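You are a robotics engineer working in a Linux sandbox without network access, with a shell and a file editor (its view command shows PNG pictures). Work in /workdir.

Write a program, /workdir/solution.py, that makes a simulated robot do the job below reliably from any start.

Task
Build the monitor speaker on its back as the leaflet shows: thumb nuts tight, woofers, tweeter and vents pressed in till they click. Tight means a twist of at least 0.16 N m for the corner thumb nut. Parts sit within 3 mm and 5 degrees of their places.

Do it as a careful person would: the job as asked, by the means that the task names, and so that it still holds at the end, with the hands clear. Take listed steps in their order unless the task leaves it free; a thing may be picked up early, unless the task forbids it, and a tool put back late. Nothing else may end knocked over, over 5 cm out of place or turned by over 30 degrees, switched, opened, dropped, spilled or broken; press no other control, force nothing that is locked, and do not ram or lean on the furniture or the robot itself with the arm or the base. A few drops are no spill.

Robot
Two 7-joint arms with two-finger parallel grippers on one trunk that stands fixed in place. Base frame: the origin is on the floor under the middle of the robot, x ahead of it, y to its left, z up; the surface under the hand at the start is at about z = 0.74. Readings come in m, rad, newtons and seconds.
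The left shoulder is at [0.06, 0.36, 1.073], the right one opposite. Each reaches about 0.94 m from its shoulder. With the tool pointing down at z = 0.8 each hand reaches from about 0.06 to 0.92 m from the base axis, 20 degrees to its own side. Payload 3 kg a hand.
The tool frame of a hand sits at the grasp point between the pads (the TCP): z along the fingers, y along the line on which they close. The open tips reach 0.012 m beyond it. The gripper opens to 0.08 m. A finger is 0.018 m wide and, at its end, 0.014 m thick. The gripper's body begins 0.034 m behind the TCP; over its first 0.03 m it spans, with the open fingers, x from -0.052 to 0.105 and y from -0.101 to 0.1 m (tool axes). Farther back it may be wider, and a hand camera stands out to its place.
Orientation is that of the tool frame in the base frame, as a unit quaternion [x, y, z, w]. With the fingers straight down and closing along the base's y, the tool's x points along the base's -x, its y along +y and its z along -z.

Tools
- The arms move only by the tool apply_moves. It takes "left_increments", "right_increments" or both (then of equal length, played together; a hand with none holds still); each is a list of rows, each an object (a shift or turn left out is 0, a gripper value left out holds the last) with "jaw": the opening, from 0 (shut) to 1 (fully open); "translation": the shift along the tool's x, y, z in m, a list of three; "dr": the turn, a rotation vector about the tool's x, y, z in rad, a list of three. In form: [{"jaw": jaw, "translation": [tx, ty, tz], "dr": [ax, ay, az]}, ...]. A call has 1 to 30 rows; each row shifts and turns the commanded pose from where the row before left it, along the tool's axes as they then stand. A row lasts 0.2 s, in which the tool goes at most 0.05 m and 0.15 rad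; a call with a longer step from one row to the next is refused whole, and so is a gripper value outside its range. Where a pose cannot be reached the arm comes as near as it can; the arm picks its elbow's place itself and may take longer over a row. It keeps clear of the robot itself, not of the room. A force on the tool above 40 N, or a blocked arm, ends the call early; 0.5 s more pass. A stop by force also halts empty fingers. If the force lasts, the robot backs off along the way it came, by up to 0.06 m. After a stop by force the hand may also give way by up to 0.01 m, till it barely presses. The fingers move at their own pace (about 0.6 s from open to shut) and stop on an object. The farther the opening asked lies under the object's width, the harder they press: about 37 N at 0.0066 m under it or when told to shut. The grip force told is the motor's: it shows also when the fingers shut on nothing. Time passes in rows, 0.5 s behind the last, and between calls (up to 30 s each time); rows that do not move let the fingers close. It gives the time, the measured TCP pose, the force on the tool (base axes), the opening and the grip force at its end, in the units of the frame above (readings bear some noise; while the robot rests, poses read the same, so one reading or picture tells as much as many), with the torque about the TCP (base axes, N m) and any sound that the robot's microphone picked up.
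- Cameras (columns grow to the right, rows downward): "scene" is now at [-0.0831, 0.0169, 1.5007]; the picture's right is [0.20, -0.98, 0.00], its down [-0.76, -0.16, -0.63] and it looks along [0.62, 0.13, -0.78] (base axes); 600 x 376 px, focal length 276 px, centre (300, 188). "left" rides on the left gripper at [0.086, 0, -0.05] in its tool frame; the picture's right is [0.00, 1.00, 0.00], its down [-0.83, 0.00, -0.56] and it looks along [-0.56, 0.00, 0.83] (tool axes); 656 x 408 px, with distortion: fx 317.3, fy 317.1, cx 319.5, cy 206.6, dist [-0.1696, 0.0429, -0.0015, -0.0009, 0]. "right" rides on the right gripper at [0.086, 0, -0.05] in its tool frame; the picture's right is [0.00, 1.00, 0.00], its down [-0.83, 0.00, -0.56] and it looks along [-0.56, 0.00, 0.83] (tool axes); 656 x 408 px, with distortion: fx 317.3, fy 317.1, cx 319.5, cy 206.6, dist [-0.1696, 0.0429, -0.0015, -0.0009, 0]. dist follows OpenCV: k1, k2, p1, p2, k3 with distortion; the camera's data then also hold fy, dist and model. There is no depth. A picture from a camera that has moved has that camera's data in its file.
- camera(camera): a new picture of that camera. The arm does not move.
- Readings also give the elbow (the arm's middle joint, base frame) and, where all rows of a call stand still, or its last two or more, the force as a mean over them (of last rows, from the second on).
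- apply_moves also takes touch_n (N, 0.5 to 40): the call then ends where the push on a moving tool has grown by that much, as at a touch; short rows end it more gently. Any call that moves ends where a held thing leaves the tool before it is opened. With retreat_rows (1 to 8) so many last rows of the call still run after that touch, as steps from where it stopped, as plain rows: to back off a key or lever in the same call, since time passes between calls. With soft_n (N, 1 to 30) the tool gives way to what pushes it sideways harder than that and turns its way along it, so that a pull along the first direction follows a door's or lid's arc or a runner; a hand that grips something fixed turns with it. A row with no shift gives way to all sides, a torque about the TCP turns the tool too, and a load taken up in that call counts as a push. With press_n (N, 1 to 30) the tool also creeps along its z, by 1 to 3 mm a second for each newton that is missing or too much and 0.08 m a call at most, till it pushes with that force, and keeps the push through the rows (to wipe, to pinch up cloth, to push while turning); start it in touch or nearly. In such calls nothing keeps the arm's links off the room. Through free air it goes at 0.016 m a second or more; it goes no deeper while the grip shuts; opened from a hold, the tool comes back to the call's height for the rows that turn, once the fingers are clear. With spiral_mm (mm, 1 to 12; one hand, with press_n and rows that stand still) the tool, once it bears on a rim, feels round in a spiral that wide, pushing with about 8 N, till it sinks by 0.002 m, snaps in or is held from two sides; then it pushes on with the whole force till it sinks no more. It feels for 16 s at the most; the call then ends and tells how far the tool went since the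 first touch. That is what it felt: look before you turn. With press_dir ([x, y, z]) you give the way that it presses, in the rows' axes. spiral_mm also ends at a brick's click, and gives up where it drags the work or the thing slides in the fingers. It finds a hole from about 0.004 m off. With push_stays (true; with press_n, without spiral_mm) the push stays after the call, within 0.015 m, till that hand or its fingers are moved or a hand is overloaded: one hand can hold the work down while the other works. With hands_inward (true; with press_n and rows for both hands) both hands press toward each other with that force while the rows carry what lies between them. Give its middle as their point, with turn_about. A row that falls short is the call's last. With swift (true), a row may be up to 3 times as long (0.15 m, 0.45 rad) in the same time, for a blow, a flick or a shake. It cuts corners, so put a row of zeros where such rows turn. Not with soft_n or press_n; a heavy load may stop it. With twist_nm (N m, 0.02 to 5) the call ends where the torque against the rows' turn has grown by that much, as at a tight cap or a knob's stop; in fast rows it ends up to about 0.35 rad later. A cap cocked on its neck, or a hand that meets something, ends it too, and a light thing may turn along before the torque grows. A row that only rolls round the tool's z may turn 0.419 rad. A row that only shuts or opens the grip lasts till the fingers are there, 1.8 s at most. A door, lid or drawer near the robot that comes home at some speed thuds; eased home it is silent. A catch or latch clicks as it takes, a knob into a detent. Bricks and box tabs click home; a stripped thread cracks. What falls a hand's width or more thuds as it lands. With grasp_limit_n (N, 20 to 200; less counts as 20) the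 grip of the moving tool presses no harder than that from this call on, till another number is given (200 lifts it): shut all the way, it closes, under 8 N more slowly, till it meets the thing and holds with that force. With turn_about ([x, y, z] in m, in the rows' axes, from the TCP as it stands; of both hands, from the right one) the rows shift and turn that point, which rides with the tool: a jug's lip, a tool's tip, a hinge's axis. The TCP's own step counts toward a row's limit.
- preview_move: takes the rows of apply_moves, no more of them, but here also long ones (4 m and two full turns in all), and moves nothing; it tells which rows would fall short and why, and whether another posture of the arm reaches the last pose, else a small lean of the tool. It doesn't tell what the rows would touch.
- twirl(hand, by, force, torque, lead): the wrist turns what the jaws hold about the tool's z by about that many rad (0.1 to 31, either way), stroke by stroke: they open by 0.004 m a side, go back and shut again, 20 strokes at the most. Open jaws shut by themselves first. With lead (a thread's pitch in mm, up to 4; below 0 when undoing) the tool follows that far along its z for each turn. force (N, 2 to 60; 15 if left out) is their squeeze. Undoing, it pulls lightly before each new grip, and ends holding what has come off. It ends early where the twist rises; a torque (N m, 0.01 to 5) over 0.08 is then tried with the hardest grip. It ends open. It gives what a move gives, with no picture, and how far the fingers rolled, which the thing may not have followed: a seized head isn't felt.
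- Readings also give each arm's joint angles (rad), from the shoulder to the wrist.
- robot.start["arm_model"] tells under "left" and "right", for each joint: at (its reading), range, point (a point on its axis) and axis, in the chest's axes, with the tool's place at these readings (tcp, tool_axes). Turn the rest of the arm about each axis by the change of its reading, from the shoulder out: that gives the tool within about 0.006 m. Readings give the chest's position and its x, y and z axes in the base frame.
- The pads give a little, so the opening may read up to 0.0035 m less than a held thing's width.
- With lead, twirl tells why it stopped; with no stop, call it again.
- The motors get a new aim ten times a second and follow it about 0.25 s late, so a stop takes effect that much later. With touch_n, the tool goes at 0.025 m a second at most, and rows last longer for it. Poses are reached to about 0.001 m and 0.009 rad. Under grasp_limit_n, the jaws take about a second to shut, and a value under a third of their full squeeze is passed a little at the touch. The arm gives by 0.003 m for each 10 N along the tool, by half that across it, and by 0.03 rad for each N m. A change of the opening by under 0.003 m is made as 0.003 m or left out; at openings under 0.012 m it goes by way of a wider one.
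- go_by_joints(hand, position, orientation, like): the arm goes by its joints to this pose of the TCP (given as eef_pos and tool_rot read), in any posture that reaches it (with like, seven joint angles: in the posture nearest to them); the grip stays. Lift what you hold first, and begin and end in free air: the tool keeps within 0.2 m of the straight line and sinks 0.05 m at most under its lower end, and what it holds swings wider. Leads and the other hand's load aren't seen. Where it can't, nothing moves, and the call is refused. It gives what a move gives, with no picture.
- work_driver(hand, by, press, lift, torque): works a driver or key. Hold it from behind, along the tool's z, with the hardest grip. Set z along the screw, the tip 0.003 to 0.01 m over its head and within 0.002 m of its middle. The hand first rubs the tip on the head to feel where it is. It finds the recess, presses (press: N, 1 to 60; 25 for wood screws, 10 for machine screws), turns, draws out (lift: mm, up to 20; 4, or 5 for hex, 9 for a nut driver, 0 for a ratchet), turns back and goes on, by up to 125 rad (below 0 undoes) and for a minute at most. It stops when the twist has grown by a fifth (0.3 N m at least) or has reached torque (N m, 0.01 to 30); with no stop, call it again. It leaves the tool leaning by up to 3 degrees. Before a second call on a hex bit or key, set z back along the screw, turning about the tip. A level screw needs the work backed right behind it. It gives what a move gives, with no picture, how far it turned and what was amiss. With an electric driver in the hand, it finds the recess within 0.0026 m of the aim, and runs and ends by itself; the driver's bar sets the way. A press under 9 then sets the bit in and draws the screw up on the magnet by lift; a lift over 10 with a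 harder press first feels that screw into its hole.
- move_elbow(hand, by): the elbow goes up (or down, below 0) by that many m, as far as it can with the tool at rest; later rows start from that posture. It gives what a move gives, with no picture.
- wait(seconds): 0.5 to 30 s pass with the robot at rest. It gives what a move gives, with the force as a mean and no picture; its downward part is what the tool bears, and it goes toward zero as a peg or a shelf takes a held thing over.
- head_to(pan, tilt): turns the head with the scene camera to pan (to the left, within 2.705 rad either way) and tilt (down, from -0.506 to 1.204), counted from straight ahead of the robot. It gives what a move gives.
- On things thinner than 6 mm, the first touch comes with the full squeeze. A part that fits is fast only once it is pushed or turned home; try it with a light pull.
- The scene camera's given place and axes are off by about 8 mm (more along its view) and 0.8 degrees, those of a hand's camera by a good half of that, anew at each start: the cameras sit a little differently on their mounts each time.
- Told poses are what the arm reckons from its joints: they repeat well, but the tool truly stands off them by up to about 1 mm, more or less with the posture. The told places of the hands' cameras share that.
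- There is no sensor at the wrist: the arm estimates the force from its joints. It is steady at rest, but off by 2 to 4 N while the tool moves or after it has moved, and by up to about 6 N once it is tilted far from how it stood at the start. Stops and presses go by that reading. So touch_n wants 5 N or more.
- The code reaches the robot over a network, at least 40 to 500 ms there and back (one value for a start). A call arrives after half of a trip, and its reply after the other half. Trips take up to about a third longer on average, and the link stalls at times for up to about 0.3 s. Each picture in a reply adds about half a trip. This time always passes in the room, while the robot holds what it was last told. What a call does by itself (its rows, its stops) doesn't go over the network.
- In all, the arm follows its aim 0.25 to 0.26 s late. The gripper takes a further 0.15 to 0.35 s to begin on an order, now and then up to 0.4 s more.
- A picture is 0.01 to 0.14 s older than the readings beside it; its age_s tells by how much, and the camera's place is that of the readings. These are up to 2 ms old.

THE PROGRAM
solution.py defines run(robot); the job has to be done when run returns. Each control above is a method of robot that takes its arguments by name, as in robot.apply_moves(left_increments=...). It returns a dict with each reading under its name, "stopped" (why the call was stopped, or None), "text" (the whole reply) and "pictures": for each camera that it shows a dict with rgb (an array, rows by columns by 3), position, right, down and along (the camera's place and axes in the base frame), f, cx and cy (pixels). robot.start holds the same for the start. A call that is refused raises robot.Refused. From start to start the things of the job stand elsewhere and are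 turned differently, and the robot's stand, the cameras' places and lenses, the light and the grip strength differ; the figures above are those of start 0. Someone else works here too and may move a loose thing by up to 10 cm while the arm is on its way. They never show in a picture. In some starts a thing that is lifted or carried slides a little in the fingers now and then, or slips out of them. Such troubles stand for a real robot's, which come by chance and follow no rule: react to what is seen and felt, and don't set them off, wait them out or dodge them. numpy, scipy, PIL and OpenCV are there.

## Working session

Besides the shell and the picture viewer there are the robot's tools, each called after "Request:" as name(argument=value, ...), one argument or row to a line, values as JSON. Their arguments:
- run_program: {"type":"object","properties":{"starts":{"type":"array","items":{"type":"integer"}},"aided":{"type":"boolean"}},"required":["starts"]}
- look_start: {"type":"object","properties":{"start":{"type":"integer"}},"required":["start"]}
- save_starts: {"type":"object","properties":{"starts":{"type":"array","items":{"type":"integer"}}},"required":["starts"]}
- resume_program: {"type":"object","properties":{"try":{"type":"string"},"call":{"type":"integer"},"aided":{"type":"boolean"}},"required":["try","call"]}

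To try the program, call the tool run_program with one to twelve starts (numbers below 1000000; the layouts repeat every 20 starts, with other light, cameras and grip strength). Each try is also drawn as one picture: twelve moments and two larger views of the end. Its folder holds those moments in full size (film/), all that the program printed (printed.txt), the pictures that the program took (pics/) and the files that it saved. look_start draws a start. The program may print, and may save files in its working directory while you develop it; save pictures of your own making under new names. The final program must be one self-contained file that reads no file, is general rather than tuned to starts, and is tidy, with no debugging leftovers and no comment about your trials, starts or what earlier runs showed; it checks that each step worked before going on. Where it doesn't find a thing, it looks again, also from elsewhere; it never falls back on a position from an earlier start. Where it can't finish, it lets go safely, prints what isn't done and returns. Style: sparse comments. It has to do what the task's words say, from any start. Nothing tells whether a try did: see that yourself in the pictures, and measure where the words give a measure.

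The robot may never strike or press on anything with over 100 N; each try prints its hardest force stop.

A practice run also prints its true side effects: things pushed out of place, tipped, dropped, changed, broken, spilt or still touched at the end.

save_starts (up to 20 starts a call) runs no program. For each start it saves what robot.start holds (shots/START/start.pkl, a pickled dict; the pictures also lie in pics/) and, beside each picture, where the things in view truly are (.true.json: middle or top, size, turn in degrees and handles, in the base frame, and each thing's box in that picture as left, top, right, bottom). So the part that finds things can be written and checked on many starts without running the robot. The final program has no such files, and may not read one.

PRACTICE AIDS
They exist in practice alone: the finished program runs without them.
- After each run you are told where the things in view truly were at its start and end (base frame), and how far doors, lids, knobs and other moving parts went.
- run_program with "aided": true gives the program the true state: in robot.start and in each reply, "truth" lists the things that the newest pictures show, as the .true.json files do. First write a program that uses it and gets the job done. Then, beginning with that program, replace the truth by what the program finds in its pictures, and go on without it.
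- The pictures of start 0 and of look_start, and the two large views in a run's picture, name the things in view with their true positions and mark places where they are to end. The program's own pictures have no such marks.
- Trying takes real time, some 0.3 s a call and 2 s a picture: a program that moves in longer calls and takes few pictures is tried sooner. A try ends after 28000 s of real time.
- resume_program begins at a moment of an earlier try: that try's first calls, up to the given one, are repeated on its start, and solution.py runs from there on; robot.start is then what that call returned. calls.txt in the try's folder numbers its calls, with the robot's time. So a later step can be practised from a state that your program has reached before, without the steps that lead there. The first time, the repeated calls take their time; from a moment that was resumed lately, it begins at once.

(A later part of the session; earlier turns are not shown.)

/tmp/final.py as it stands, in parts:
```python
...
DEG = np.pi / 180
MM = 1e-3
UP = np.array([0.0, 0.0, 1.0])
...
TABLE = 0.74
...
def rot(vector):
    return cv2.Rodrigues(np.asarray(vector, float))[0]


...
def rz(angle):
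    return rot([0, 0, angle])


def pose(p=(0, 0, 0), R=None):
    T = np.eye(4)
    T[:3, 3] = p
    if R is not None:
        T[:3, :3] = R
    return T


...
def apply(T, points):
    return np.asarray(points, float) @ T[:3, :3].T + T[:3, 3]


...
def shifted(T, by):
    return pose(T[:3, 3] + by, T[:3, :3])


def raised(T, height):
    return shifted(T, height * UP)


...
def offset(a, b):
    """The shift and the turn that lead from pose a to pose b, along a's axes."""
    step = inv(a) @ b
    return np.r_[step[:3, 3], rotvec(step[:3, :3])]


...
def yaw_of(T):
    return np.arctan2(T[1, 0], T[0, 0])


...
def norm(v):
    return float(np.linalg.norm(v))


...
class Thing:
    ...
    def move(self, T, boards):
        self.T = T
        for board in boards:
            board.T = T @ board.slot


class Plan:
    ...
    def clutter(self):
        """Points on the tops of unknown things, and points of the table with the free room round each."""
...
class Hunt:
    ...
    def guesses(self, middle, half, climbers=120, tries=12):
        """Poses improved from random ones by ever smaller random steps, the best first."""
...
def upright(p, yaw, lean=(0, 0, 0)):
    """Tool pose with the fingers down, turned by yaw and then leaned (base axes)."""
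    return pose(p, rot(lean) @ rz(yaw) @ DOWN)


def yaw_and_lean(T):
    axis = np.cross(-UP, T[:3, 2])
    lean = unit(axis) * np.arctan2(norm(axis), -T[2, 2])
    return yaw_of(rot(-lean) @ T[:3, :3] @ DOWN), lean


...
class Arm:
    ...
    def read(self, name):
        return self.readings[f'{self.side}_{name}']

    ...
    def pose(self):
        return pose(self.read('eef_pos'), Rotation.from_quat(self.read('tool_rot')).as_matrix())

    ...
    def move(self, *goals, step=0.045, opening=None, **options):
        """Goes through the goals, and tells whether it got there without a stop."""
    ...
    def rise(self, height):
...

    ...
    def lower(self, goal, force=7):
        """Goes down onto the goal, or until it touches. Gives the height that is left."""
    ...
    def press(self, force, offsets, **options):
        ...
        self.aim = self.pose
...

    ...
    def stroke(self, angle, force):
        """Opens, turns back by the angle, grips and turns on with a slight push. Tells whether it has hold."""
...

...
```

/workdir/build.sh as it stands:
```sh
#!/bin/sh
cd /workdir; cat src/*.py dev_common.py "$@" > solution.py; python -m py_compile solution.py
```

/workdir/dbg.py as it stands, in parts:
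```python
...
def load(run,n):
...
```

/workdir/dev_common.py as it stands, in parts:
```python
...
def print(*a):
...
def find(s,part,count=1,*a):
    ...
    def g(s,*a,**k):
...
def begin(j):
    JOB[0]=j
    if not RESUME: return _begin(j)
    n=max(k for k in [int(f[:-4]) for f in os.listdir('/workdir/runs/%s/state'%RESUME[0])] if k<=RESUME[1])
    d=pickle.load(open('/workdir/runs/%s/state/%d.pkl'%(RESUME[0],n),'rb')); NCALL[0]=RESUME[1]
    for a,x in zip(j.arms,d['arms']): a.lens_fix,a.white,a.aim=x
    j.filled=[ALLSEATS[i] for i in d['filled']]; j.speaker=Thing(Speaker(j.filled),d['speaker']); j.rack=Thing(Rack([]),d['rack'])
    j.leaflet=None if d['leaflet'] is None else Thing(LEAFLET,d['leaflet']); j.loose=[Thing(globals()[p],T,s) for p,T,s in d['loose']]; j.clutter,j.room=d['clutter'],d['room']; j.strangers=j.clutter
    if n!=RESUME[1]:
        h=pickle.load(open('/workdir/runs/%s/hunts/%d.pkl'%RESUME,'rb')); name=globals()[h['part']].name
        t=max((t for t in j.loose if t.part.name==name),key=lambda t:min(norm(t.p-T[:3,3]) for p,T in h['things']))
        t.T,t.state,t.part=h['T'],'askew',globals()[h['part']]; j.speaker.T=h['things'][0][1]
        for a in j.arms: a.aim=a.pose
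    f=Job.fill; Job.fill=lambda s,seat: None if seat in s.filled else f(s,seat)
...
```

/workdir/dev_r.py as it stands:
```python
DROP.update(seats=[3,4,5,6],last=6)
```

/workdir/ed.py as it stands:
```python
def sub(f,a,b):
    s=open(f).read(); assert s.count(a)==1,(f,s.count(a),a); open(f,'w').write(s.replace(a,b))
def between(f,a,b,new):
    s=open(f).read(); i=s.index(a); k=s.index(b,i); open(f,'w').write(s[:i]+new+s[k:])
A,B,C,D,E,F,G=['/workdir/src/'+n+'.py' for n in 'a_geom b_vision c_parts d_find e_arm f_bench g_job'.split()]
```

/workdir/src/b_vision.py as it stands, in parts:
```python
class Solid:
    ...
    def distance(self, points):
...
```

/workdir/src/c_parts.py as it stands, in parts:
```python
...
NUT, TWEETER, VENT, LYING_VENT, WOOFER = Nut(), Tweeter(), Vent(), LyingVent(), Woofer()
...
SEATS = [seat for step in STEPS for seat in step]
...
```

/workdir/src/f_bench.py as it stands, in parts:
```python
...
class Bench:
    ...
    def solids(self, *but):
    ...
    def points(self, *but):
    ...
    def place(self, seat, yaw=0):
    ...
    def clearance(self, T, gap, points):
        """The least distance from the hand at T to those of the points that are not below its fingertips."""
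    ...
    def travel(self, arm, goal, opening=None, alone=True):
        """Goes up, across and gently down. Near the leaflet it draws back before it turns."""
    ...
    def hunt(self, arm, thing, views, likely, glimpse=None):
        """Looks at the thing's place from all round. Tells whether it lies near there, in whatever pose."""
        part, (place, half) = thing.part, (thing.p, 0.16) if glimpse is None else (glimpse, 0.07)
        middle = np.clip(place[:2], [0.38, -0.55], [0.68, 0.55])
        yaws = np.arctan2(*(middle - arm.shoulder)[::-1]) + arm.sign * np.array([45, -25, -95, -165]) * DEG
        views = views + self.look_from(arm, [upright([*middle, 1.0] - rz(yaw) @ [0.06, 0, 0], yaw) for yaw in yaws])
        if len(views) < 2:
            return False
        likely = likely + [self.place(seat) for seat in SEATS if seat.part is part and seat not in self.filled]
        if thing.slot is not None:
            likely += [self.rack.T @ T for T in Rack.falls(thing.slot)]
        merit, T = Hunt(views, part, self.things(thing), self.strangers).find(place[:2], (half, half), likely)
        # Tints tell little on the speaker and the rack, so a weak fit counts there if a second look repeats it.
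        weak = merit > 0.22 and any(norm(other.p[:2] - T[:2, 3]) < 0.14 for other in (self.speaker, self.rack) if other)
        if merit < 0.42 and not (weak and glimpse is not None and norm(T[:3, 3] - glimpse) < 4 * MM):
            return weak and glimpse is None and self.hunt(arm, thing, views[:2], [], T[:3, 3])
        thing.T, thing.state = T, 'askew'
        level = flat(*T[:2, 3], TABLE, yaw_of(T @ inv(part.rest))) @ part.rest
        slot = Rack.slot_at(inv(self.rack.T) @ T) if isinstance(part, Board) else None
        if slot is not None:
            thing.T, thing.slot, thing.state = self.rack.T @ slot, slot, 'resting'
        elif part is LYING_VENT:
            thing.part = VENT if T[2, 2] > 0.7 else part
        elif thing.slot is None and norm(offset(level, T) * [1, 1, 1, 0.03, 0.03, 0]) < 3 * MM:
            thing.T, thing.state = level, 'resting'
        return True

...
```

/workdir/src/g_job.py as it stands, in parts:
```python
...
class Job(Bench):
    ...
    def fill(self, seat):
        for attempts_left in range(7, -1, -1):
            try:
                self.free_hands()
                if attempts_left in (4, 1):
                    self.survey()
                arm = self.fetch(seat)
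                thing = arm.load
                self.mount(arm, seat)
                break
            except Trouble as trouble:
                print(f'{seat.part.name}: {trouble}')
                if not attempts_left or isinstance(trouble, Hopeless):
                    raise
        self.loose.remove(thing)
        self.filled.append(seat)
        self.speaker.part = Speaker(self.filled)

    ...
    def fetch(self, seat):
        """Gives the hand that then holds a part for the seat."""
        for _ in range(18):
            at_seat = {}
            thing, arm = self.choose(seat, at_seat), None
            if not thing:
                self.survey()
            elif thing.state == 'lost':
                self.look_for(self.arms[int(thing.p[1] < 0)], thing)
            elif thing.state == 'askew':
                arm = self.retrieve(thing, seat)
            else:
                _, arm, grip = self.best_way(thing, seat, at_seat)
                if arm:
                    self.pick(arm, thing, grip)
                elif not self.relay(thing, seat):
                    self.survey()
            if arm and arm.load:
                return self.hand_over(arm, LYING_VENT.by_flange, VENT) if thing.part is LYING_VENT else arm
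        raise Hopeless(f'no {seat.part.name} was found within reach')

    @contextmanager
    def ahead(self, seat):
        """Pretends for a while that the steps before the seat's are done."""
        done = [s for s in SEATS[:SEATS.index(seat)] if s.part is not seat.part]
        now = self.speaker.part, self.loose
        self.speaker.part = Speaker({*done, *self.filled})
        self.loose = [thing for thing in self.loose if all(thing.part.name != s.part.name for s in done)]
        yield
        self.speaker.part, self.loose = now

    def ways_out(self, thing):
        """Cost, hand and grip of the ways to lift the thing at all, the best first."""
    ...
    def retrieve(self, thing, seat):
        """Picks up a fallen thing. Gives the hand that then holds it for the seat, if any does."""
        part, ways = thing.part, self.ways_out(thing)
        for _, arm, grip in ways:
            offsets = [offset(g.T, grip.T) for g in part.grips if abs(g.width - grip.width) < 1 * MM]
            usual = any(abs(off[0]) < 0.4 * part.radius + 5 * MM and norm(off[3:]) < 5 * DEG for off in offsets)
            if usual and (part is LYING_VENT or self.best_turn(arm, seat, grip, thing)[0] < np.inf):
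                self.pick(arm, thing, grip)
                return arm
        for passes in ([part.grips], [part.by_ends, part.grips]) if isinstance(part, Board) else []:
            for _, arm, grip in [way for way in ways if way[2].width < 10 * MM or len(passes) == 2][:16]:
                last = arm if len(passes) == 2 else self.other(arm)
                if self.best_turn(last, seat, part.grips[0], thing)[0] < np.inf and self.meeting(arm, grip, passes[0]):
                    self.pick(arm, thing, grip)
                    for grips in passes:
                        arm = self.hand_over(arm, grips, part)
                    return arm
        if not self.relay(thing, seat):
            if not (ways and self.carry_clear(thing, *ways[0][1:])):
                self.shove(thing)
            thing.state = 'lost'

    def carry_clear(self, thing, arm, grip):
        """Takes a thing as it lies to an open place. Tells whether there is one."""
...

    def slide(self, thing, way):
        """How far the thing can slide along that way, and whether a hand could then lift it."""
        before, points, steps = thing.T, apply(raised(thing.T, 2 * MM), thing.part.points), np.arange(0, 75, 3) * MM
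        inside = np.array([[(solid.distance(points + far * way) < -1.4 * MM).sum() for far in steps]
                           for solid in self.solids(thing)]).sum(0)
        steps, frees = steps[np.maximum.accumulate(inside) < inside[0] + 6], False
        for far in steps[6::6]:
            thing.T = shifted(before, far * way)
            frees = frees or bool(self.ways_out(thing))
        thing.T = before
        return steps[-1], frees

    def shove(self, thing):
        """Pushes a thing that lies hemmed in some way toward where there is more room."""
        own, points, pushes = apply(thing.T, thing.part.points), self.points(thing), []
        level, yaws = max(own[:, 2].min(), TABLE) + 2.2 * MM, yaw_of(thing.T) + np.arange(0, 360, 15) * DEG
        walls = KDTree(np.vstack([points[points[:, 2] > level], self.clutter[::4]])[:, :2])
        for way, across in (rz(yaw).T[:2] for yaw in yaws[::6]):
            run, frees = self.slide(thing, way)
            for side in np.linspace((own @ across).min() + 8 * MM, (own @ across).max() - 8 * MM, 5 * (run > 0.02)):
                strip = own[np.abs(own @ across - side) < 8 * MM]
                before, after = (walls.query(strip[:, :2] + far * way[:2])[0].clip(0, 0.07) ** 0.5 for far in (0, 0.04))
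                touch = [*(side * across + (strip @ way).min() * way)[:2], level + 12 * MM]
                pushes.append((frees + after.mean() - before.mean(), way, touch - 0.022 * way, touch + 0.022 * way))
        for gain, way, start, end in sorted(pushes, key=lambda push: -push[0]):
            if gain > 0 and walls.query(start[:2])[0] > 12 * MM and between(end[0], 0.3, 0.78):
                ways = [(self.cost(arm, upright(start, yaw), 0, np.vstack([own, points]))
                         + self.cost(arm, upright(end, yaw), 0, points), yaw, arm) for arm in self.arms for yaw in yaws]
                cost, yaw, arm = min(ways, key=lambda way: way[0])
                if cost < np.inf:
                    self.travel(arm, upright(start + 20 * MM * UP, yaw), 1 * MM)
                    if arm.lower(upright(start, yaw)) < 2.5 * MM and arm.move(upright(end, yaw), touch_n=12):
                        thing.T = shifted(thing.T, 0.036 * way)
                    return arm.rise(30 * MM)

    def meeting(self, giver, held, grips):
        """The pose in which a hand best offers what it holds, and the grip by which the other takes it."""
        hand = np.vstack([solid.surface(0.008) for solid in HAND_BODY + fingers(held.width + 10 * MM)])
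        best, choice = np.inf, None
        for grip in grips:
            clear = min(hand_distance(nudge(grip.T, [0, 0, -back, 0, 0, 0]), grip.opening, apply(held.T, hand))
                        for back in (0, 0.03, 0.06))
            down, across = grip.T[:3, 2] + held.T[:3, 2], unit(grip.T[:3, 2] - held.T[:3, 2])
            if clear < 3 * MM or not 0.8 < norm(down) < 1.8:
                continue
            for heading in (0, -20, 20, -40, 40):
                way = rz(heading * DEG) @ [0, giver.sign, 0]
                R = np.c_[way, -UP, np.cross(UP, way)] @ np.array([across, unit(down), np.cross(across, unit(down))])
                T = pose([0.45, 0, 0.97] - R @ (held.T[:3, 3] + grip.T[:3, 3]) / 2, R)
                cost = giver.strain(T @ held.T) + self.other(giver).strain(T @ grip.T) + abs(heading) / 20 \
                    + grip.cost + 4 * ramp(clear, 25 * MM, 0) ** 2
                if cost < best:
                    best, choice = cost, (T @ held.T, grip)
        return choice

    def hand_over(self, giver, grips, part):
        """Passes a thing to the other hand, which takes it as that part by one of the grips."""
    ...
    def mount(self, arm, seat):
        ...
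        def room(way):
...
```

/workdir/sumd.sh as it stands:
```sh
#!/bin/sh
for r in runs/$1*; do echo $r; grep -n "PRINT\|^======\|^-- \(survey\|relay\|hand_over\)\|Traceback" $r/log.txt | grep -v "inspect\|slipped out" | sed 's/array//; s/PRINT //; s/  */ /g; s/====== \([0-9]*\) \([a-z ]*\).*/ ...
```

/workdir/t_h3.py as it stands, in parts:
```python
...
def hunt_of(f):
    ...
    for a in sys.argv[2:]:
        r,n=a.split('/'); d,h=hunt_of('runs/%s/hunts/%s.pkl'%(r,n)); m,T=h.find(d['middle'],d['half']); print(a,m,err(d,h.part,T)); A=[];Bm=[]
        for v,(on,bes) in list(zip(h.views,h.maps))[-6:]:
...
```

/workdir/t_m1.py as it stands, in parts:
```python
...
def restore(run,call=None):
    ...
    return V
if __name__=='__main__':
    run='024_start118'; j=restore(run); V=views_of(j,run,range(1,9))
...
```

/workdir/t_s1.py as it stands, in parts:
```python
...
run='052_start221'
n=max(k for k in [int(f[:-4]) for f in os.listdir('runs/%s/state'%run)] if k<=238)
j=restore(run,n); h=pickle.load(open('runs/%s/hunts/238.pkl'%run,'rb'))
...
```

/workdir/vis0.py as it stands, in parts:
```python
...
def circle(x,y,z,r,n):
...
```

```bash
cd /workdir && ./build.sh; cat > t_s3.py <<'E'
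from t_m1 import *
import time
def scene(run,call):
    n=max(k for k in [int(f[:-4]) for f in os.listdir('runs/%s/state'%run)] if k<=call)
    j=restore(run,n); h=pickle.load(open('runs/%s/hunts/%d.pkl'%(run,call),'rb')); name=globals()[h['part']].name
    t=max((t for t in j.loose if t.part.name==name),key=lambda t:min(norm(t.p-T[:3,3]) for p,T in h['things']))
    t.T,t.state,t.part=h['T'],'askew',globals()[h['part']]; j.speaker.T=h['things'][0][1]; j.strangers=j.clutter
    return j,t
def plot(j,t,size=0.25):
    im=np.full((500,500,3),255,np.uint8); c=apply(t.T,t.part.points).mean(0)
    def put(P,col):
        P=P[np.argsort(P[:,2])]
        for p in P:
            u,v=(250-(p[1]-c[1])/size*250),(250-(p[0]-c[0])/size*250); g=int(np.clip(220-(p[2]-TABLE)*2200,0,255))
            cv2.circle(im,(int(u),int(v)),1,col or (g,g,g),-1)
    put(j.clutter,(0,200,0)); put(j.points(t),None); put(apply(t.T,t.part.points),(0,0,255)); return im
if __name__=='__main__':
    ims=[]
    for a in sys.argv[1:]:
        run,call=a.split('/'); j,t=scene(run,int(call)); w=j.ways_out(t); ims.append(plot(j,t))
        print(a,len(w),[(round(float(c),1),a.sign,round(g.width*1e3)) for c,a,g in w[:4]])
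        for k in range(4):
            way=rz(yaw_of(t.T)+k*90*DEG).T[0]; print('  ',way.round(2), j.slide(t,way))
    cv2.imwrite('v/a.png',np.hstack(ims))
E
python t_s3.py 056_start201/238 056_start203/315 056_start214/381
```

```text
056_start201/238 0 []
   [ 0.37 -0.93  0.  ] (np.float64(0.07200000000000001), False)
   [0.93 0.37 0.  ] (np.float64(0.07200000000000001), True)
   [-0.37  0.93  0.  ] (np.float64(0.07200000000000001), True)
   [-0.93 -0.37  0.  ] (np.float64(0.021), False)
056_start203/315 0 []
   [0.05 1.   0.  ] (np.float64(0.006), False)
   [-1.    0.05  0.  ] (np.float64(0.07200000000000001), True)
   [-0.05 -1.    0.  ] (np.float64(0.07200000000000001), False)
   [ 1.   -0.05  0.  ] (np.float64(0.07200000000000001), False)
056_start214/381 0 []
   [-0.54 -0.84 -0.  ] (np.float64(0.036000000000000004), False)
   [ 0.84 -0.54  0.  ] (np.float64(0.012), False)
   [0.54 0.84 0.  ] (np.float64(0.07200000000000001), False)
   [-0.84  0.54  0.  ] (np.float64(0.021), False)
```

View /workdir/v/a.png

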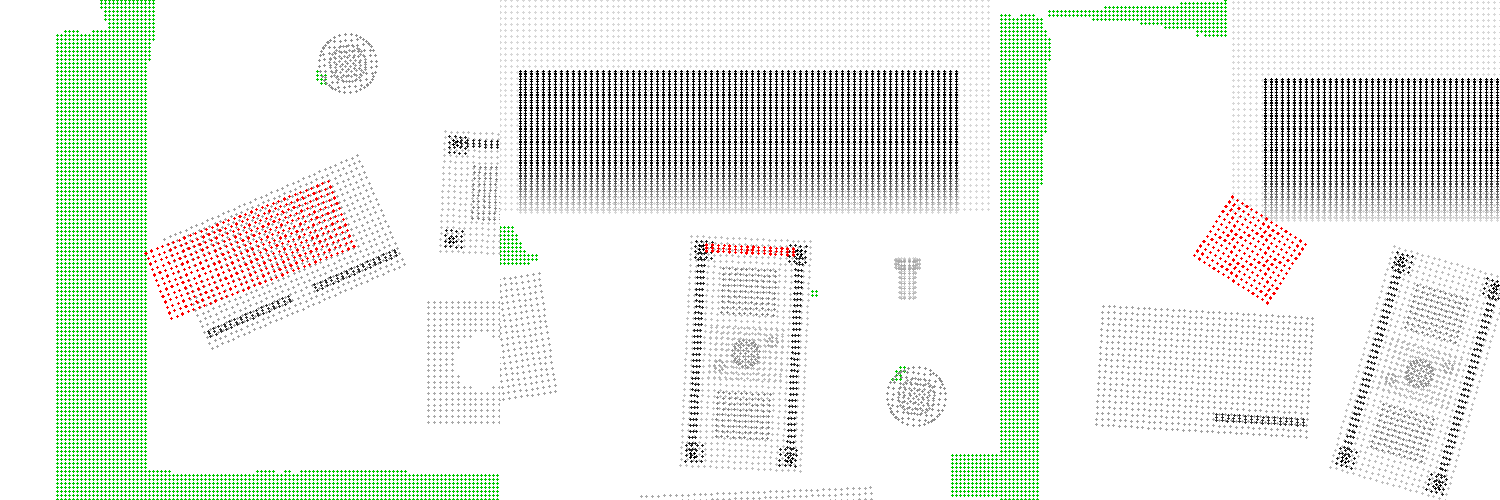

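```bash
cd /workdir && sed -n '/def play/,/def take/p' src/e_arm.py; sed -n 57,80p src/f_bench.py
```

```text
    def play(self, rows, **options):
        return self.call('apply_moves', **{self.side + '_increments': rows}, **options)

    def look(self):
        picture = self.call('camera', camera=self.side)['pictures'][self.side]
        view = View(picture, self.lens_fix, self.pose, self.gap, self.white)
        view.carried = self.load.body if self.load else []
        return view

    @property
    def twist(self):
        """The upper arm's roll. It creeps as the arm works, until the wrist runs out of turn."""
        return abs(self.read('joint angles')[2])

    def lift_elbow(self):
        if self.twist > 0.5:
            with suppress(Trouble):
                self.call('move_elbow', hand=self.side, by=0.3)

    def unwind(self):
        if self.twist > 0.4 and not self.load:
            with suppress(Trouble):
                self.call('go_by_joints', hand=self.side, position=self.home[:3, 3].tolist(),
                          orientation=Rotation.from_matrix(self.home[:3, :3]).as_quat().tolist(), like=self.POSTURE)
                self.aim = self.pose

    def wrist_point(self, T):
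        return T[:2, 3] - self.TOOL * T[:2, 2]

    def stretch(self, T):
        return norm(self.wrist_point(T) - self.shoulder) + 0.09 * tilt_of(T) ** 2

    def wrist(self, p, yaw):
        """The last joint's turn away from the middle of its range."""
        d = p[:2] - self.shoulder
        return wrap(yaw - np.arctan2(d[1], d[0]) + self.sign * 45 * DEG)

    def strain(self, T):
        """Small where the pose is easy for the arm, infinite where it is out of reach."""
        stretch, wrist = self.stretch(T), abs(self.wrist(T[:3, 3], yaw_and_lean(T)[0]))
        if not self.INNER < stretch < self.REACH or wrist > self.WRIST or self.wrist_point(T)[0] < 0.2:
            return np.inf
        if sum(norm(T[:2, 3] - U[:2, 3]) < 0.02 and norm(offset(T, U)[3:]) < 0.5 for U in self.unreached) > 1:
            return np.inf
        return (wrist / self.WRIST) ** 2 + ramp(stretch, 0.68, self.REACH) + ramp(stretch, 0.34, self.INNER)

    def path(self, start, goal, step):
        """Poses from start to goal that keep off the shoulder and turn the way that the wrist allows."""
        (yaw0, lean0), (yaw1, lean1) = yaw_and_lean(start), yaw_and_lean(goal)
        p0, p1 = start[:3, 3], goal[:3, 3]
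        turn = wrap(yaw1 - yaw0)
        if abs(turn) > 0.3 or norm(p1 - p0) > 0.05:
            swing = wrap(self.wrist(p0, 0) - self.wrist(p1, 0))
            turn = self.wrist(p1, yaw1) - self.wrist(p0, yaw0) + swing
        angle = abs(turn) + norm(lean1 - lean0)
        n = int(np.ceil(max(norm(p1 - p0) / step, angle / min(0.14, 10 * step), 1)))
        poses = [upright(p0 + t * (p1 - p0), yaw0 + t * turn, lean0 + t * (lean1 - lean0))
                 for t in np.linspace(0, 1, n + 1)]
        spokes = [self.wrist_point(T) - self.shoulder for T in poses]
        least = min(self.INNER, norm(spokes[0]), norm(spokes[-1]))
        poses = [shifted(T, [*unit(d) * max(0, least - norm(d)), 0]) for T, d in zip(poses, spokes)]
        if any(norm(offset(a, b)[:3]) > 0.049 for a, b in zip(poses, poses[1:])):
            return self.path(start, goal, 0.8 * step)
        return poses[1:]

    def move(self, *goals, step=0.045, opening=None, **options):
        """Goes through the goals, and tells whether it got there without a stop."""
        poses = [self.aim]
        for goal in goals:
            poses += self.path(poses[-1], goal, step)
        rows = rows_through(poses)
        if opening is not None:
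            rows[0]['jaw'] = min(opening / 0.08, 1)
        for i in range(0, len(rows), 30):
            stopped = self.play(rows[i:i + 30], **options)['stopped']
            if stopped:
                break
        off = offset(poses[-1], self.pose)
        arrived = not stopped and norm(off[:3]) < 5 * MM and norm(off[3:]) < 0.03
        self.aim = poses[-1] if arrived else self.pose
        return arrived

    def go(self, goal, **options):
        """The force reading is rough while the arm moves, so one stop is not yet an obstacle."""
        if not self.move(goal, **options) and not self.move(goal, **{**options, 'touch_n': 9}):
            self.unreached += [goal] * (0 if self.twist > 1 else 1 if self.readings['stopped'] else 2)
            raise Trouble(f'the {self.side} arm did not get where it was sent')

    def rise(self, height):
        self.go(backed(self.aim, height), step=0.015)

    def settle(self, goal):
        """Goes to the goal and works off what the joints' friction leaves of the way."""
        self.go(goal, touch_n=12)
        for _ in range(3):
            off = offset(goal, self.pose)
            if norm(off[:2]) < 0.45 * MM and abs(off[5]) < 0.004:
                break
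            self.aim = nudge(goal, off / 2)
            self.go(goal)

    def lower(self, goal, force=7):
        """Goes down onto the goal, or until it touches. Gives the height that is left."""
        for _ in range(3):
            before = self.over(goal)
            self.move(goal, step=0.005, touch_n=force)
            if not 2.5 * MM < self.over(goal) < before - 1 * MM:
                break
        return self.over(goal)

    def press(self, force, offsets, **options):
        reply = self.play(rows_through([np.eye(4), *offsets]), press_n=force, **options)
        self.aim = self.pose
        return reply

    def roll(self, angle, before=(), **options):
        """Turns about the fingers' axis, clockwise from above, after the rows given."""
        self.play([*before, *rolling(angle), {}, {}], **options)
        self.aim = nudge(self.aim, [0, 0, 0, 0, 0, angle])

    def stroke(self, angle, force):
        """Opens, turns back by the angle, grips and turns on with a slight push. Tells whether it has hold."""
        self.aim = nudge(self.aim, [0, 0, 0, 0, 0, -angle])
        self.roll(angle, [{'jaw': 0.38}, {'translation': [0, 0, -1 * MM]}, *rolling(-angle), {'jaw': 0},
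                          {'translation': [0, 0, 1 * MM]}], grasp_limit_n=force)
        return self.gap > 15 * MM

    def meets_twist(self, torque):
        """Whether what is between the fingers resists a turn with that torque."""
        reply = self.call('twirl', hand=self.side, by=0.6, force=40, torque=torque)
        self.aim = self.pose
        return 'rose to the torque' in reply['text']

    def jaw(self, opening, **options):
        if self.play([{'jaw': min(opening / 0.08, 1)}], **options)['stopped']:
            self.aim = self.pose

    def take(self, thing, grip):
    def travel(self, arm, goal, opening=None, alone=True):
        """Goes up, across and gently down. Near the leaflet it draws back before it turns."""
        if alone:
            self.park(self.other(arm))
        height = SAFE
        if arm.load:
            hang = max(T[2, 3] - apply(T @ inv(arm.grip.T), arm.load.part.points)[:, 2].min() for T in (arm.aim, goal))
            height += max(0, hang - 0.07)
        route = [raised(T, max(0, height - T[2, 3])) for T in (arm.aim, goal)]
        if self.leaflet:
            leaflet = apply(self.leaflet.T, LEAFLET.points)
            reach = arm.load.part.radius + 0.03 if arm.load else 0
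            for T in arm.path(*route, 0.045)[:-1]:
                if self.clearance(T, 0.08, leaflet) < 20 * MM or self.leaflet.solids[0].distance(T[:3, 3]) < reach:
                    back = self.leaflet.p[0] - max(0.07, reach - 0.04)
                    route[1:1] = [shifted(T, [min(0, back - T[0, 3]), 0, 0]) for T in route]
                    break
        for T in route:
            if norm(offset(arm.aim, T)) > 1 * MM:
                arm.go(T, opening=opening if T is route[-1] else None)
                arm.lift_elbow()
        if goal[2, 3] < height or (opening and abs(arm.gap - opening) > 2 * MM):
            arm.go(goal, opening=opening, touch_n=12)
```

```bash
cd /workdir && python - <<'E'
from ed import *
s=open(G).read()
i=s.index("    def slide(self, thing, way):"); k=s.index("    def meeting(self")
new='''    def slide(self, thing, way):
        """How far the thing can slide along that way, and after how much of that a hand could lift it."""
        before, points, steps = thing.T, apply(raised(thing.T, 2 * MM), thing.part.points), np.arange(0, 125, 3) * MM
        inside = np.sum([[(solid.distance(points + far * way) < -1.4 * MM).sum() for far in steps]
                         for solid in self.solids(thing)], 0)
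        steps, needed = steps[np.maximum.accumulate(inside) < inside[0] + 6], np.inf
        for far in steps[5::6]:
            thing.T = shifted(before, far * way)
            if self.ways_out(thing):
                needed = far
                break
        thing.T = before
        return steps[-1], needed

    def stroke_for(self, start, end, points):
        """The cost, the hand and the yaw of the best stroke of shut fingers from start to end."""
        return min(((sum(self.cost(arm, upright(p, yaw), 0, points) for p in np.linspace(start, end, 3)), arm, yaw)
                    for arm in self.arms for yaw in np.arange(0, 360, 15) * DEG), key=lambda stroke: stroke[0])

    def drag(self, thing):
        """Draws a board that lies flat, by its face, to where it can be lifted. Tells whether there is a way to."""
        own, points, strokes = apply(thing.T, thing.part.points), self.points(thing), []
        for yaw in yaw_of(thing.T) + np.arange(0, 360, 30) * DEG if np.ptp(own[:, 2]) < 16 * MM else []:
            way = rz(yaw)[:, 0]
            run, needed = self.slide(thing, way)
            for lead in (0.02, 0) if needed < np.inf else ():
                start, shift = own.mean(0) + 15 * MM * UP + lead * way, min(run, needed + 0.012) * way
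                cost, arm, yaw = self.stroke_for(start, start + shift, points)
                crowded = (KDTree(self.clutter[:, :2]).query((own + shift)[:, :2])[0] < 5 * MM).mean()
                strokes.append((cost + 100 * (needed - lead) + 40 * crowded, arm, upright(start, yaw), shift))
        cost, arm, start, shift = min(strokes, key=lambda stroke: stroke[0], default=[np.inf] * 4)
        if cost < np.inf:
            self.travel(arm, raised(start, 15 * MM), 1 * MM)
            if arm.lower(raised(start, -2 * MM)) < 6 * MM:
                arm.press(7, [pose(t * shift @ start[:3, :3]) for t in np.linspace(0, 1, 20)])
                thing.T = shifted(thing.T, shift)
            arm.rise(30 * MM)
        return cost < np.inf

    def shove(self, thing):
        """Pushes a thing that lies hemmed in some way toward where there is more room."""
        own, points, pushes = apply(thing.T, thing.part.points), self.points(thing), []
        level = max(own[:, 2].min(), TABLE) + 2.2 * MM
        walls = KDTree(np.vstack([points[points[:, 2] > level], self.clutter[::4]])[:, :2])
        for way, across in (rz(yaw_of(thing.T) + yaw * DEG).T[:2] for yaw in range(0, 360, 90)):
            run, needed = self.slide(thing, way)
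            for side in np.linspace((own @ across).min() + 8 * MM, (own @ across).max() - 8 * MM, 5 * (run > 0.02)):
                strip = own[np.abs(own @ across - side) < 8 * MM]
                before, after = (walls.query(strip[:, :2] + far * way[:2])[0].clip(0, 0.07) ** 0.5 for far in (0, 0.04))
                touch = [*(side * across + (strip @ way).min() * way)[:2], level + 12 * MM]
                gain = (needed < 0.08) + after.mean() - before.mean()
                pushes.append((gain, way, touch - 0.022 * way, touch + 0.022 * way))
        for gain, way, start, end in sorted(pushes, key=lambda push: -push[0]):
            if gain > 0 and walls.query(start[:2])[0] > 12 * MM and between(end[0], 0.3, 0.78):
                cost, arm, yaw = self.stroke_for(start, end, points)
                if cost < np.inf and self.clearance(upright(start, yaw), 0, own) > 2.5 * MM:
                    self.travel(arm, upright(start + 20 * MM * UP, yaw), 1 * MM)
                    if arm.lower(upright(start, yaw)) < 2.5 * MM and arm.move(upright(end, yaw), touch_n=12):
                        thing.T = shifted(thing.T, 0.036 * way)
                    return arm.rise(30 * MM)

'''
open(G,'w').write(s[:i]+new+s[k:])
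sub(G,'''            if not (ways and self.carry_clear(thing, *ways[0][1:])):
''','''            if not (self.carry_clear(thing, *ways[0][1:]) if ways else self.drag(thing)):
''')
sub(G,'''                arm = self.fetch(seat)
                thing = arm.load
                self.mount(arm, seat)
''','''                thing, arm = self.fetch(seat)
                if arm:
                    self.mount(arm, seat)
''')
sub(G,'''"""Gives the hand that then holds a part for the seat."""''','''"""Gives a thing for the seat and the hand that then holds it, or none if it has fallen into place."""''')
sub(G,'''            elif thing.state == 'askew':
                arm = self.retrieve''','''            elif thing.state == 'askew' and self.fell_home(thing, seat):
                return thing, None
            elif thing.state == 'askew':
                arm = self.retrieve''')
sub(G,'''                return self.hand_over(arm, LYING_VENT.by_flange, VENT) if thing.part is LYING_VENT else arm
''','''                return thing, self.hand_over(arm, LYING_VENT.by_flange, VENT) if thing.part is LYING_VENT else arm
''')
sub(G,'''    @contextmanager
    def ahead(''','''    def fell_home(self, thing, seat):
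        """Whether the thing is a board that stands in its grooves, where no hand gets at it any more."""
        off = min(norm(offset(self.place(seat, yaw), thing.T) * [1, 1, 1, 0.06, 0.06, 0.06]) for yaw in (0, 180))
        return isinstance(thing.part, Board) and off < 3 * MM and not self.ways_out(thing)

    @contextmanager
    def ahead(''')
E
awk 'length>120{print FILENAME": "FNR}' src/*.py; ./build.sh; grep -n "fetch\|'shove'\|retrieve" dev_common.py; cat > t_s4.py <<'E'
from t_s3 import *
for a in sys.argv[1:]:
    run,call=a.split('/'); j,t=scene(run,int(call)); T0=t.T.copy(); t0=time.time()
    j.travel=lambda arm,g,o=None: print('travel',arm.side,g[:3,3],yaw_and_lean(g)[0]/DEG)
    for arm in j.arms: arm.lower=lambda g:0; arm.press=lambda *a:0; arm.rise=lambda h:0
    print(a,[j.fell_home(t,s) for s in SEATS if s.part is t.part],j.drag(t),t.p-T0[:3,3],round(time.time()-t0))
E
python t_s4.py 056_start201/199 056_start201/238 056_start203/303 056_start214/381 052_start221/238
```

```text
64:for n in 'fill pick relay hand_over approach aim_at sway_down watch tighten inspect press_home look_for survey set_down calibrate retrieve hunt'.split(): traced(Job,n)
travel left [0.6 0.4 0.8] -149.99999999999997
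056_start201/199 [False, False] True [0.06 0.03 0.  ] 16
travel left [0.59 0.42 0.8 ] -135.0
056_start201/238 [False, False] True [ 0.03 -0.    0.  ] 14
056_start203/303 [False, True] False [0. 0. 0.] 1
056_start214/381 [False, False] False [0. 0. 0.] 2
travel left [0.55 0.4  0.8 ] 29.999999999999996
052_start221/238 [False, False] True [-0.03  0.06  0.  ] 8
```

```bash
cd /workdir && cat > t_s5.py <<'E'
from t_s3 import *
j,t=scene('056_start214',381); T0=t.T.copy()
for yaw in yaw_of(t.T)+np.arange(0,360,30)*DEG:
    print(round(yaw/DEG), j.slide(t,rz(yaw)[:,0]))
for d in ([0,.04,0],[0,.08,0],[0,.12,0],[.02,.12,0],[.04,.06,0],[.06,.1,0]):
    t.T=shifted(T0,d); print(d,len(j.ways_out(t)))
print(apply(T0,t.part.points)[:,2].min(), apply(T0,t.part.points)[:,2].max(),TABLE)
E
python t_s5.py
```

```text
-123 (np.float64(0.036000000000000004), inf)
-93 (np.float64(0.024), inf)
-63 (np.float64(0.015), inf)
-33 (np.float64(0.012), inf)
-3 (np.float64(0.018000000000000002), inf)
27 (np.float64(0.024), inf)
57 (np.float64(0.123), inf)
87 (np.float64(0.123), inf)
117 (np.float64(0.036000000000000004), inf)
147 (np.float64(0.021), inf)
177 (np.float64(0.018000000000000002), inf)
207 (np.float64(0.021), inf)
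[0, 0.04, 0] 0
[0, 0.08, 0] 0
[0, 0.12, 0] 0
[0.02, 0.12, 0] 0
[0.04, 0.06, 0] 0
[0.06, 0.1, 0] 0
0.7365875504477204 0.7465126115769921 0.74
```

```bash
cd /workdir && python - <<'E'
from ed import *
sub(F,"        thing.T, thing.state = T, 'askew'\n","        thing.T, thing.state = raised(T, max(TABLE - apply(T, part.points)[:, 2].min(), 0)), 'askew'\n")
E
sed -i "s/j.strangers=j.clutter$/j.strangers=j.clutter; t.T=raised(t.T,max(TABLE-apply(t.T,t.part.points)[:,2].min(),0))/" t_s3.py; sed -i "s/j.speaker.T=h\['things'\]\[0\]\[1\]$/j.speaker.T=h['things'][0][1]; t.T=raised(t.T,max(TABLE-apply(t.T,t.part.points)[:,2].min(),0))/" dev_common.py; ./build.sh; python t_s5.py; python t_s4.py 056_start214/366 056_start214/381;  python t_s3.py 056_start214/366 056_start214/395 | grep start
```

```text
-123 (np.float64(0.033), inf)
-93 (np.float64(0.021), inf)
-63 (np.float64(0.015), inf)
-33 (np.float64(0.012), inf)
-3 (np.float64(0.015), np.float64(0.015))
27 (np.float64(0.024), np.float64(0.015))
57 (np.float64(0.123), np.float64(0.015))
87 (np.float64(0.123), np.float64(0.015))
117 (np.float64(0.033), np.float64(0.015))
147 (np.float64(0.018000000000000002), np.float64(0.015))
177 (np.float64(0.015), inf)
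207 (np.float64(0.018000000000000002), inf)
[0, 0.04, 0] 26
[0, 0.08, 0] 60
[0, 0.12, 0] 44
[0.02, 0.12, 0] 118
[0.04, 0.06, 0] 62
[0.06, 0.1, 0] 102
0.74 0.7499250611292717 0.74
travel left [0.7  0.34 0.77] -75.00000000000003
056_start214/366 [False, False] True [0.   0.04 0.  ] 9
travel left [0.69 0.34 0.77] -30.00000000000003
056_start214/381 [False, False] True [-0.01  0.02  0.  ] 9
056_start214/366 0 []
056_start214/395 0 []
```

```bash
cd /workdir && echo "DROP.update(seats=[],last=6); RESUME=('056_start214',366)" > dev_r.py && ./build.sh dev_drop.py dev_r.py
```

```text
(no output)
```

Request:
resume_program(
  try="056_start214",
  call=366,
)

```text
start 214: the program ran to its end; ended at 931 s after 107 calls; force stops 0; side effects: none; picture: runs/057_start214/film.png
truly, at the start (base frame, m): speaker frame middle [0.573, 0.149, 0.792], turned -16.0 degrees; crossover board middle [0.415, -0.309, 0.75], turned 174.0 degrees; damping pad middle [0.39, 0.472, 0.755], turned 65.0 degrees; damping pad middle [0.439, 0.36, 0.755], turned -90.0 degrees; long side board middle [0.575, 0.363, 0.783], turned -94.0 degrees; long side board middle [0.62, 0.36, 0.783], turned -94.0 degrees; short side board middle [0.534, 0.424, 0.783], turned -94.0 degrees; short side board middle [0.526, 0.308, 0.783], turned -94.0 degrees; front baffle middle [0.357, 0.13, 0.758], turned -90.0 degrees; corner thumb nut middle [0.449, 0.007, 0.747], turned 31.0 degrees; corner thumb nut middle [0.37, -0.021, 0.747], turned -63.0 degrees; corner thumb nut middle [0.477, -0.067, 0.747], turned -48.0 degrees; corner thumb nut middle [0.547, -0.138, 0.747], turned -174.0 degrees; tweeter middle [0.656, -0.102, 0.752], turned 35.0 degrees; bass vent middle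 [0.302, -0.115, 0.751], turned -117.0 degrees; bass vent middle [0.371, -0.119, 0.751], turned -175.0 degrees
truly, at the end (base frame, m): speaker frame middle [0.573, 0.149, 0.792], turned -16.0 degrees; crossover board middle [0.573, 0.149, 0.764], turned -16.0 degrees; damping pad middle [0.634, 0.131, 0.769], turned 164.0 degrees; damping pad middle [0.514, 0.166, 0.769], turned -16.0 degrees; long side board middle [0.586, 0.196, 0.789], turned -16.0 degrees; long side board middle [0.56, 0.103, 0.789], turned -16.0 degrees; short side board middle [0.673, 0.121, 0.789], turned 74.0 degrees; short side board middle [0.474, 0.179, 0.789], turned -106.0 degrees; front baffle middle [0.357, 0.13, 0.758], turned -90.0 degrees; corner thumb nut middle [0.449, 0.007, 0.747], turned 31.0 degrees; corner thumb nut middle [0.37, -0.021, 0.747], turned -63.0 degrees; corner thumb nut middle [0.477, -0.067, 0.747], turned -48.0 degrees; corner thumb nut middle [0.547, -0.138, 0.747], turned -174.0 degrees; tweeter middle [0.656, -0.102, 0.752], turned 35.0 degrees; bass vent middle [0.302, -0.115, 0.751], turned -117.0 degrees; bass vent middle [0.371, -0.119, 0.751], turned -175.0 degrees
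```

```bash
cd /workdir && ./sumd.sh 057 | cut -c1-900; head -12 runs/057*/log.txt | cut -c1-150; echo "DROP.update(seats=[],last=4); RESUME=('056_start201',199)" > dev_r.py && ./build.sh dev_drop.py dev_r.py
```

```text
runs/057_start214
;@366 short side board ;relay;#388 v6 0.80 [700. 362. 742.] tilt 88 None;hand_over;hand_over
@438 short side board ;stopped: end of test;NOT DONE;
====== 366 short side board [-104.    0.]
-- retrieve short side board 
-- relay short side board 
  #367 734s l x6  [696.8 339.5 929.7] -74.7 [-1.  1.  0.] g0.0 23N m0.31 J-0.3,0.2 
  #368 740s l x4 touch=12 [698.  339.8 773.7] -75.0 [ 1.  0. -2.] g0.0 23N m0.19 J-0.3,0.3 
  #369 742s l x4 touch=7 [697.5 339.8 758.2] -75.0 [ 0.  2. -1.] g0.0 22N m0.18 J-0.2,0.3 
  #370 746s l x20 press=7 [700.7 382.8 758.3] -75.1 [ 1. -2.  7.] g0.0 23N m0.32 J-0.2,0.3 
  #371 748s l x3  [699.3 384.5 783.3] -75.0 [-0.  1. -2.] g0.0 23N m0.05 J-0.2,0.3 
  #372 748s l x1 touch=9 [700.6 383.4 788.7] -75.0 [-0.  1. -3.] g0.0 23N m0.08 J-0.2,0.3 
-- look_for left short side board
  #373 750s l x4  [700.3 382.9 930.2] -75.0 [ 1.  0. -2.] g0.0 23N m0.19 J-0.3,0.2 
  #374 753s l x12  [ 620.3  323.2 1000.3] 0.2 [ 0. -0. -0.] g80.1 0N m0.17 J-0.5,0.1 
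```

Request:
resume_program(
  try="056_start201",
  call=199,
)

```text
start 201: the program ran to its end; ended at 928 s after 179 calls; force stops 0; side effects: none; picture: runs/058_start201/film.png
truly, at the start (base frame, m): speaker frame middle [0.623, 0.116, 0.792], turned -92.0 degrees; crossover board middle [0.49, -0.04, 0.75], turned -168.0 degrees; damping pad middle [0.409, 0.466, 0.755], turned -172.0 degrees; damping pad middle [0.414, 0.367, 0.755], turned -94.0 degrees; long side board middle [0.567, 0.388, 0.783], turned -66.0 degrees; long side board middle [0.609, 0.406, 0.783], turned -66.0 degrees; short side board middle [0.503, 0.423, 0.783], turned -66.0 degrees; short side board middle [0.549, 0.317, 0.783], turned -66.0 degrees; front baffle middle [0.457, 0.13, 0.758], turned -90.0 degrees; corner thumb nut middle [0.412, -0.183, 0.747], turned -137.0 degrees; corner thumb nut middle [0.45, -0.295, 0.747], turned -77.0 degrees; corner thumb nut middle [0.384, -0.118, 0.747], turned -84.0 degrees; corner thumb nut middle [0.452, -0.113, 0.747], turned 20.0 degrees; tweeter middle [0.736, -0.18, 0.752], turned 55.0 degrees; bass vent middle [0.663, -0.229, 0.751], turned -112.0 degrees; bass vent middle [0.567, -0.236, 0.751], turned -135.0 degrees
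truly, at the end (base frame, m): speaker frame middle [0.623, 0.116, 0.792], turned -92.0 degrees; crossover board middle [0.623, 0.115, 0.764], turned 88.0 degrees; damping pad middle [0.621, 0.055, 0.769], turned 88.0 degrees; damping pad middle [0.626, 0.178, 0.769], turned -92.0 degrees; long side board middle [0.672, 0.114, 0.789], turned -92.0 degrees; long side board middle [0.574, 0.117, 0.789], turned -92.0 degrees; short side board middle [0.503, 0.423, 0.783], turned -66.0 degrees; short side board middle [0.549, 0.316, 0.783], turned -66.0 degrees; front baffle middle [0.457, 0.13, 0.758], turned -90.0 degrees; corner thumb nut middle [0.412, -0.183, 0.747], turned -137.0 degrees; corner thumb nut middle [0.45, -0.295, 0.747], turned -77.0 degrees; corner thumb nut middle [0.384, -0.118, 0.747], turned -84.0 degrees; corner thumb nut middle [0.452, -0.113, 0.747], turned 20.0 degrees; tweeter middle [0.736, -0.18, 0.752], turned 55.0 degrees; bass vent middle [0.663, -0.229, 0.751], turned -112.0 degrees; bass vent middle [0.567, -0.236, 0.751], turned -135.0 degrees
```

```bash
cd /workdir && ./sumd.sh 058 | cut -c1-900; head -12 runs/058*/log.txt | cut -c1-150
```

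```text
runs/058_start201
;@199 long side board ;relay;#217 v6 0.66 [646. 419. 758.] tilt 70 None;relay;#239 v6 0.31 [543. 384. 768.] tilt 87 None;#249 v6 0.26 [544. 384. 765.] tilt 89 None;relay;#264 v6 0.23 [545. 385. 767.] tilt 79 None;#272 v6 0.32 [544. 385. 765.] tilt 85 None;relay;#286 v6 0.28 [591. 391. 764.] tilt 85 None;#297 v6 0.68 [640. 455. 746.] tilt 83 None;relay;#320 v6 0.85 [692. 421. 743.] tilt 89 None;hand_over;hand_over;stopped: end of test;NOT DONE;
====== 199 long side board [ 0. 49.]
-- retrieve long side board 
-- relay long side board 
  #200 398s l x8  [597.4 399.  929.7] -150.2 [-1.  2. -0.] g0.0 21N m-0.03 J-0.0,0.0 
  #201 404s l x3 touch=12 [597.5 398.4 799. ] -150.1 [-1.  2.  1.] g0.0 20N m0.10 J-0.1,0.1 
  #202 406s l x4 touch=7 [597.9 398.5 784.5] -150.1 [ 1.  2. -0.] g0.0 21N m0.18 J-0.1,0.1 stopped in row 4: TOUCH
  #203 410s l x20 press=7 [655.9 422.7 772.9] -150.2 [-2.  2.  5.] g0.0 21N m0.05 J-0.0,0.1 
  #204 411s l x2  [655.2 423.5 800.1] -150.2 [-0.  1. -2.] g0.0 20N m0.01 J-0.0,0.1 
-- look_for left long side board
  #205 412s l x3  [655.6 422.8 927.5] -150.2 [-2.  0. -2.] g0.0 21N m0.15 J-0.0,0.0 
  #206 417s l x21  [574.8 342.7 998.5] 0.2 [ 0.  1. -2.] g79.5 0N m0.18 J-0.2,0.0 
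  #208 420s l x3  [575.5 461.3 997.7] -0.1 [-0.  1. -2.] g79.5 0N m-0.15 J-0.3,-0.0 
```

```bash
cd /workdir && grep -n "press=7\|touch=12.*g0.0\|PRINT\|^--" runs/058*/log.txt | cut -c1-140 | head -50; python - <<'E'
import pickle
for n in (217,239,297):
    d=pickle.load(open('/workdir/runs/058_start201/hunts/%d.pkl'%n,'rb')); print(n,d['views'],d['middle'],d['half'])
E
```

```text
2:-- retrieve long side board 
3:-- relay long side board 
5:  #201 404s l x3 touch=12 [597.5 398.4 799. ] -150.1 [-1.  2.  1.] g0.0 20N m0.10 J-0.1,0.1 
7:  #203 410s l x20 press=7 [655.9 422.7 772.9] -150.2 [-2.  2.  5.] g0.0 21N m0.05 J-0.0,0.1 
9:-- look_for left long side board
13:-- hunt left long side board  
18:PRINT hunt #217 long side board 6 merit 0.66 [646. 419. 758.] tilt 70 None
19:-- retrieve long side board 
20:-- relay long side board 
23:  #220 474s l x4 touch=12 [693.5 309.9 775.5] 30.0 [-1.  2. -1.] g0.0 20N m0.07 J-0.4,0.4 
25:  #222 478s l x1 touch=12 [675.8 349.7 755.5] 30.0 [ 0.  2. -1.] g0.0 20N m-0.01 J-0.3,0.5 
27:-- look_for left long side board
32:-- hunt left long side board  
39:PRINT hunt #239 long side board 6 merit 0.31 [543. 384. 768.] tilt 87 None
40:-- hunt left long side board   
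47:PRINT hunt #249 long side board 6 merit 0.26 [544. 384. 765.] tilt 89 None
48:-- retrieve long side board 
49:-- relay long side board 
50:-- look_for left long side board
55:-- hunt left long side board  
61:PRINT hunt #264 long side board 6 merit 0.23 [545. 385. 767.] tilt 79 None
62:-- hunt left long side board   
67:PRINT hunt #272 long side board 6 merit 0.32 [544. 385. 765.] tilt 85 None
68:-- retrieve long side board 
69:-- relay long side board 
70:-- look_for left long side board
73:-- hunt left long side board  
80:PRINT hunt #286 long side board 6 merit 0.28 [591. 391. 764.] tilt 85 None
81:-- hunt left long side board   
89:PRINT hunt #297 long side board 6 merit 0.68 [640. 455. 746.] tilt 83 None
90:-- retrieve long side board 
91:-- relay long side board 
94:  #300 767s l x4 touch=12 [653.6 442.6 776. ] -30.1 [ 0.  2. -0.] g0.0 21N m0.20 J-0.4,0.5 
97:  #303 774s l x20 press=7 [706.2 405.6 758.6] -30.1 [-4.  4.  6.] g0.0 20N m0.26 J-0.4,0.5 
99:-- look_for left long side board
105:-- hunt left long side board  
111:PRINT hunt #320 long side board 6 merit 0.85 [692. 421. 743.] tilt 89 None
112:-- retrieve long side board 
113:-- pick left long side board 
122:-- hand_over left  
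135:-- hand_over right  
148:-- approach left 
155:-- watch left 
164:-- watch left 
171:-- sway_down left   
174:-- watch left 
182:PRINT stopped: end of test
187:PRINT not done: a short side board is not fitted; a short side board is not fitted; a front baffle is not fitted; a thumb nut is not fit
217 [1, 2, 3, 4, 5, 6] [0.60489015 0.40201157] (0.16, 0.16)
239 [7, 8, 9, 10, 11, 12] [0.66150123 0.46512915] (0.16, 0.16)
297 [27, 28, 33, 34, 35, 36] [0.62343354 0.40525705] (0.07, 0.07)
```

```bash
cd /workdir && grep -n "^class Part" -A22 src/c_parts.py; cat > t_h7.py <<'E'
from t_h3 import *
import time
from multiprocessing import Pool
FL=pose(R=rot([90*DEG,0,0]))
def one(a):
    f,flatten,seed=a
    d,h=hunt_of(f); np.random.seed(seed); rest=h.part.rest
    if flatten: h.part.rest=FL
    G=h.guesses(d['middle'],d['half']); h.part.rest=rest; h.guesses=lambda *a:G
    m,T=h.find(d['middle'],d['half'],[])
    return '%.2f %s'%(m,(apply(T,[0,0,.035])*1e3).round().astype(int))
if __name__=='__main__':
    fs=['runs/%s/hunts/%s.pkl'%tuple(p.split('/')) for p in sys.argv[1:]]
    with Pool(2) as P: R=P.map(one,[(f,k,s) for f in fs for k in (0,1) for s in (0,1)])
    for i,f in enumerate(fs): print(f[5:],' | '.join(R[4*i:4*i+4]))
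E
./build.sh; ls runs/058_start201/state; cp runs/056_start201/state/174.pkl runs/058_start201/state/ 2>/dev/null; time python t_h7.py 058_start201/239 058_start201/264 056_start203/194 056_start207/285 056_start205/304 056_start207/140 056_start214/202
```

```text
63:class Part:
64-    """Sizes are in mm about the middle of the part's underside.
65-
66-    Its signs pair regions, seen from above at its level, with the tints that they have or lack.
67-    It meets its seat when it is rim above it, and is swayed (mm, mm, degrees), then more widely, to find the way in.
68-    Its spare grips only serve to move it out of a tight place.
69-    Its skin is points that show its tint from any side; turned over by a flip it is the same."""
70-    rest, turns, ends, least = spot(), range(0, 180, 10), (0,), 0.7
71-    symmetry, flips, hover, spare, tint = (0, 180), [spot()], 45, [], None
72-    soft, feet, slants, widenings = False, 0, (0, 15), (1.2, 2)
73-    in_hand = (4, 1, 4, 1, 6, 2)
74-
75-    @property
76-    def body(self):
77-        return self.solids
78-
79-    @cached_property
80-    def points(self):
81-        return np.vstack([solid.surface() for solid in self.body])
82-
83-    def pieces(self):
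84-        return [(solid, self.tint) for solid in self.body]
85-
199.pkl
058_start201/hunts/239.pkl 0.21 [621 466 779] | 0.19 [623 464 780] | 0.75 [639 455 746] | 0.75 [639 455 746]
058_start201/hunts/264.pkl 0.24 [623 449 776] | 0.21 [614 442 801] | 0.24 [625 446 776] | 0.61 [640 455 746]
056_start203/hunts/194.pkl 0.28 [687 299 806] | 0.26 [688 302 803] | 0.16 [678 343 801] | 0.31 [688 298 804]
056_start207/hunts/285.pkl 0.74 [566 143 768] | 0.74 [566 143 768] | 0.73 [566 143 768] | 0.74 [566 143 768]
056_start205/hunts/304.pkl 0.65 [653  97 816] | 0.64 [653  97 816] | 0.65 [653  97 816] | 0.65 [653  97 816]
056_start207/hunts/140.pkl 0.65 [716  71 792] | 0.65 [716  71 792] | 0.65 [716  71 792] | 0.64 [716  71 792]
056_start214/hunts/202.pkl 0.74 [567 181 808] | 0.75 [567 181 808] | 0.74 [567 181 808] | 0.74 [567 181 808]
real	2m5.884s
user	3m38.180s
sys	0m5.572s
```

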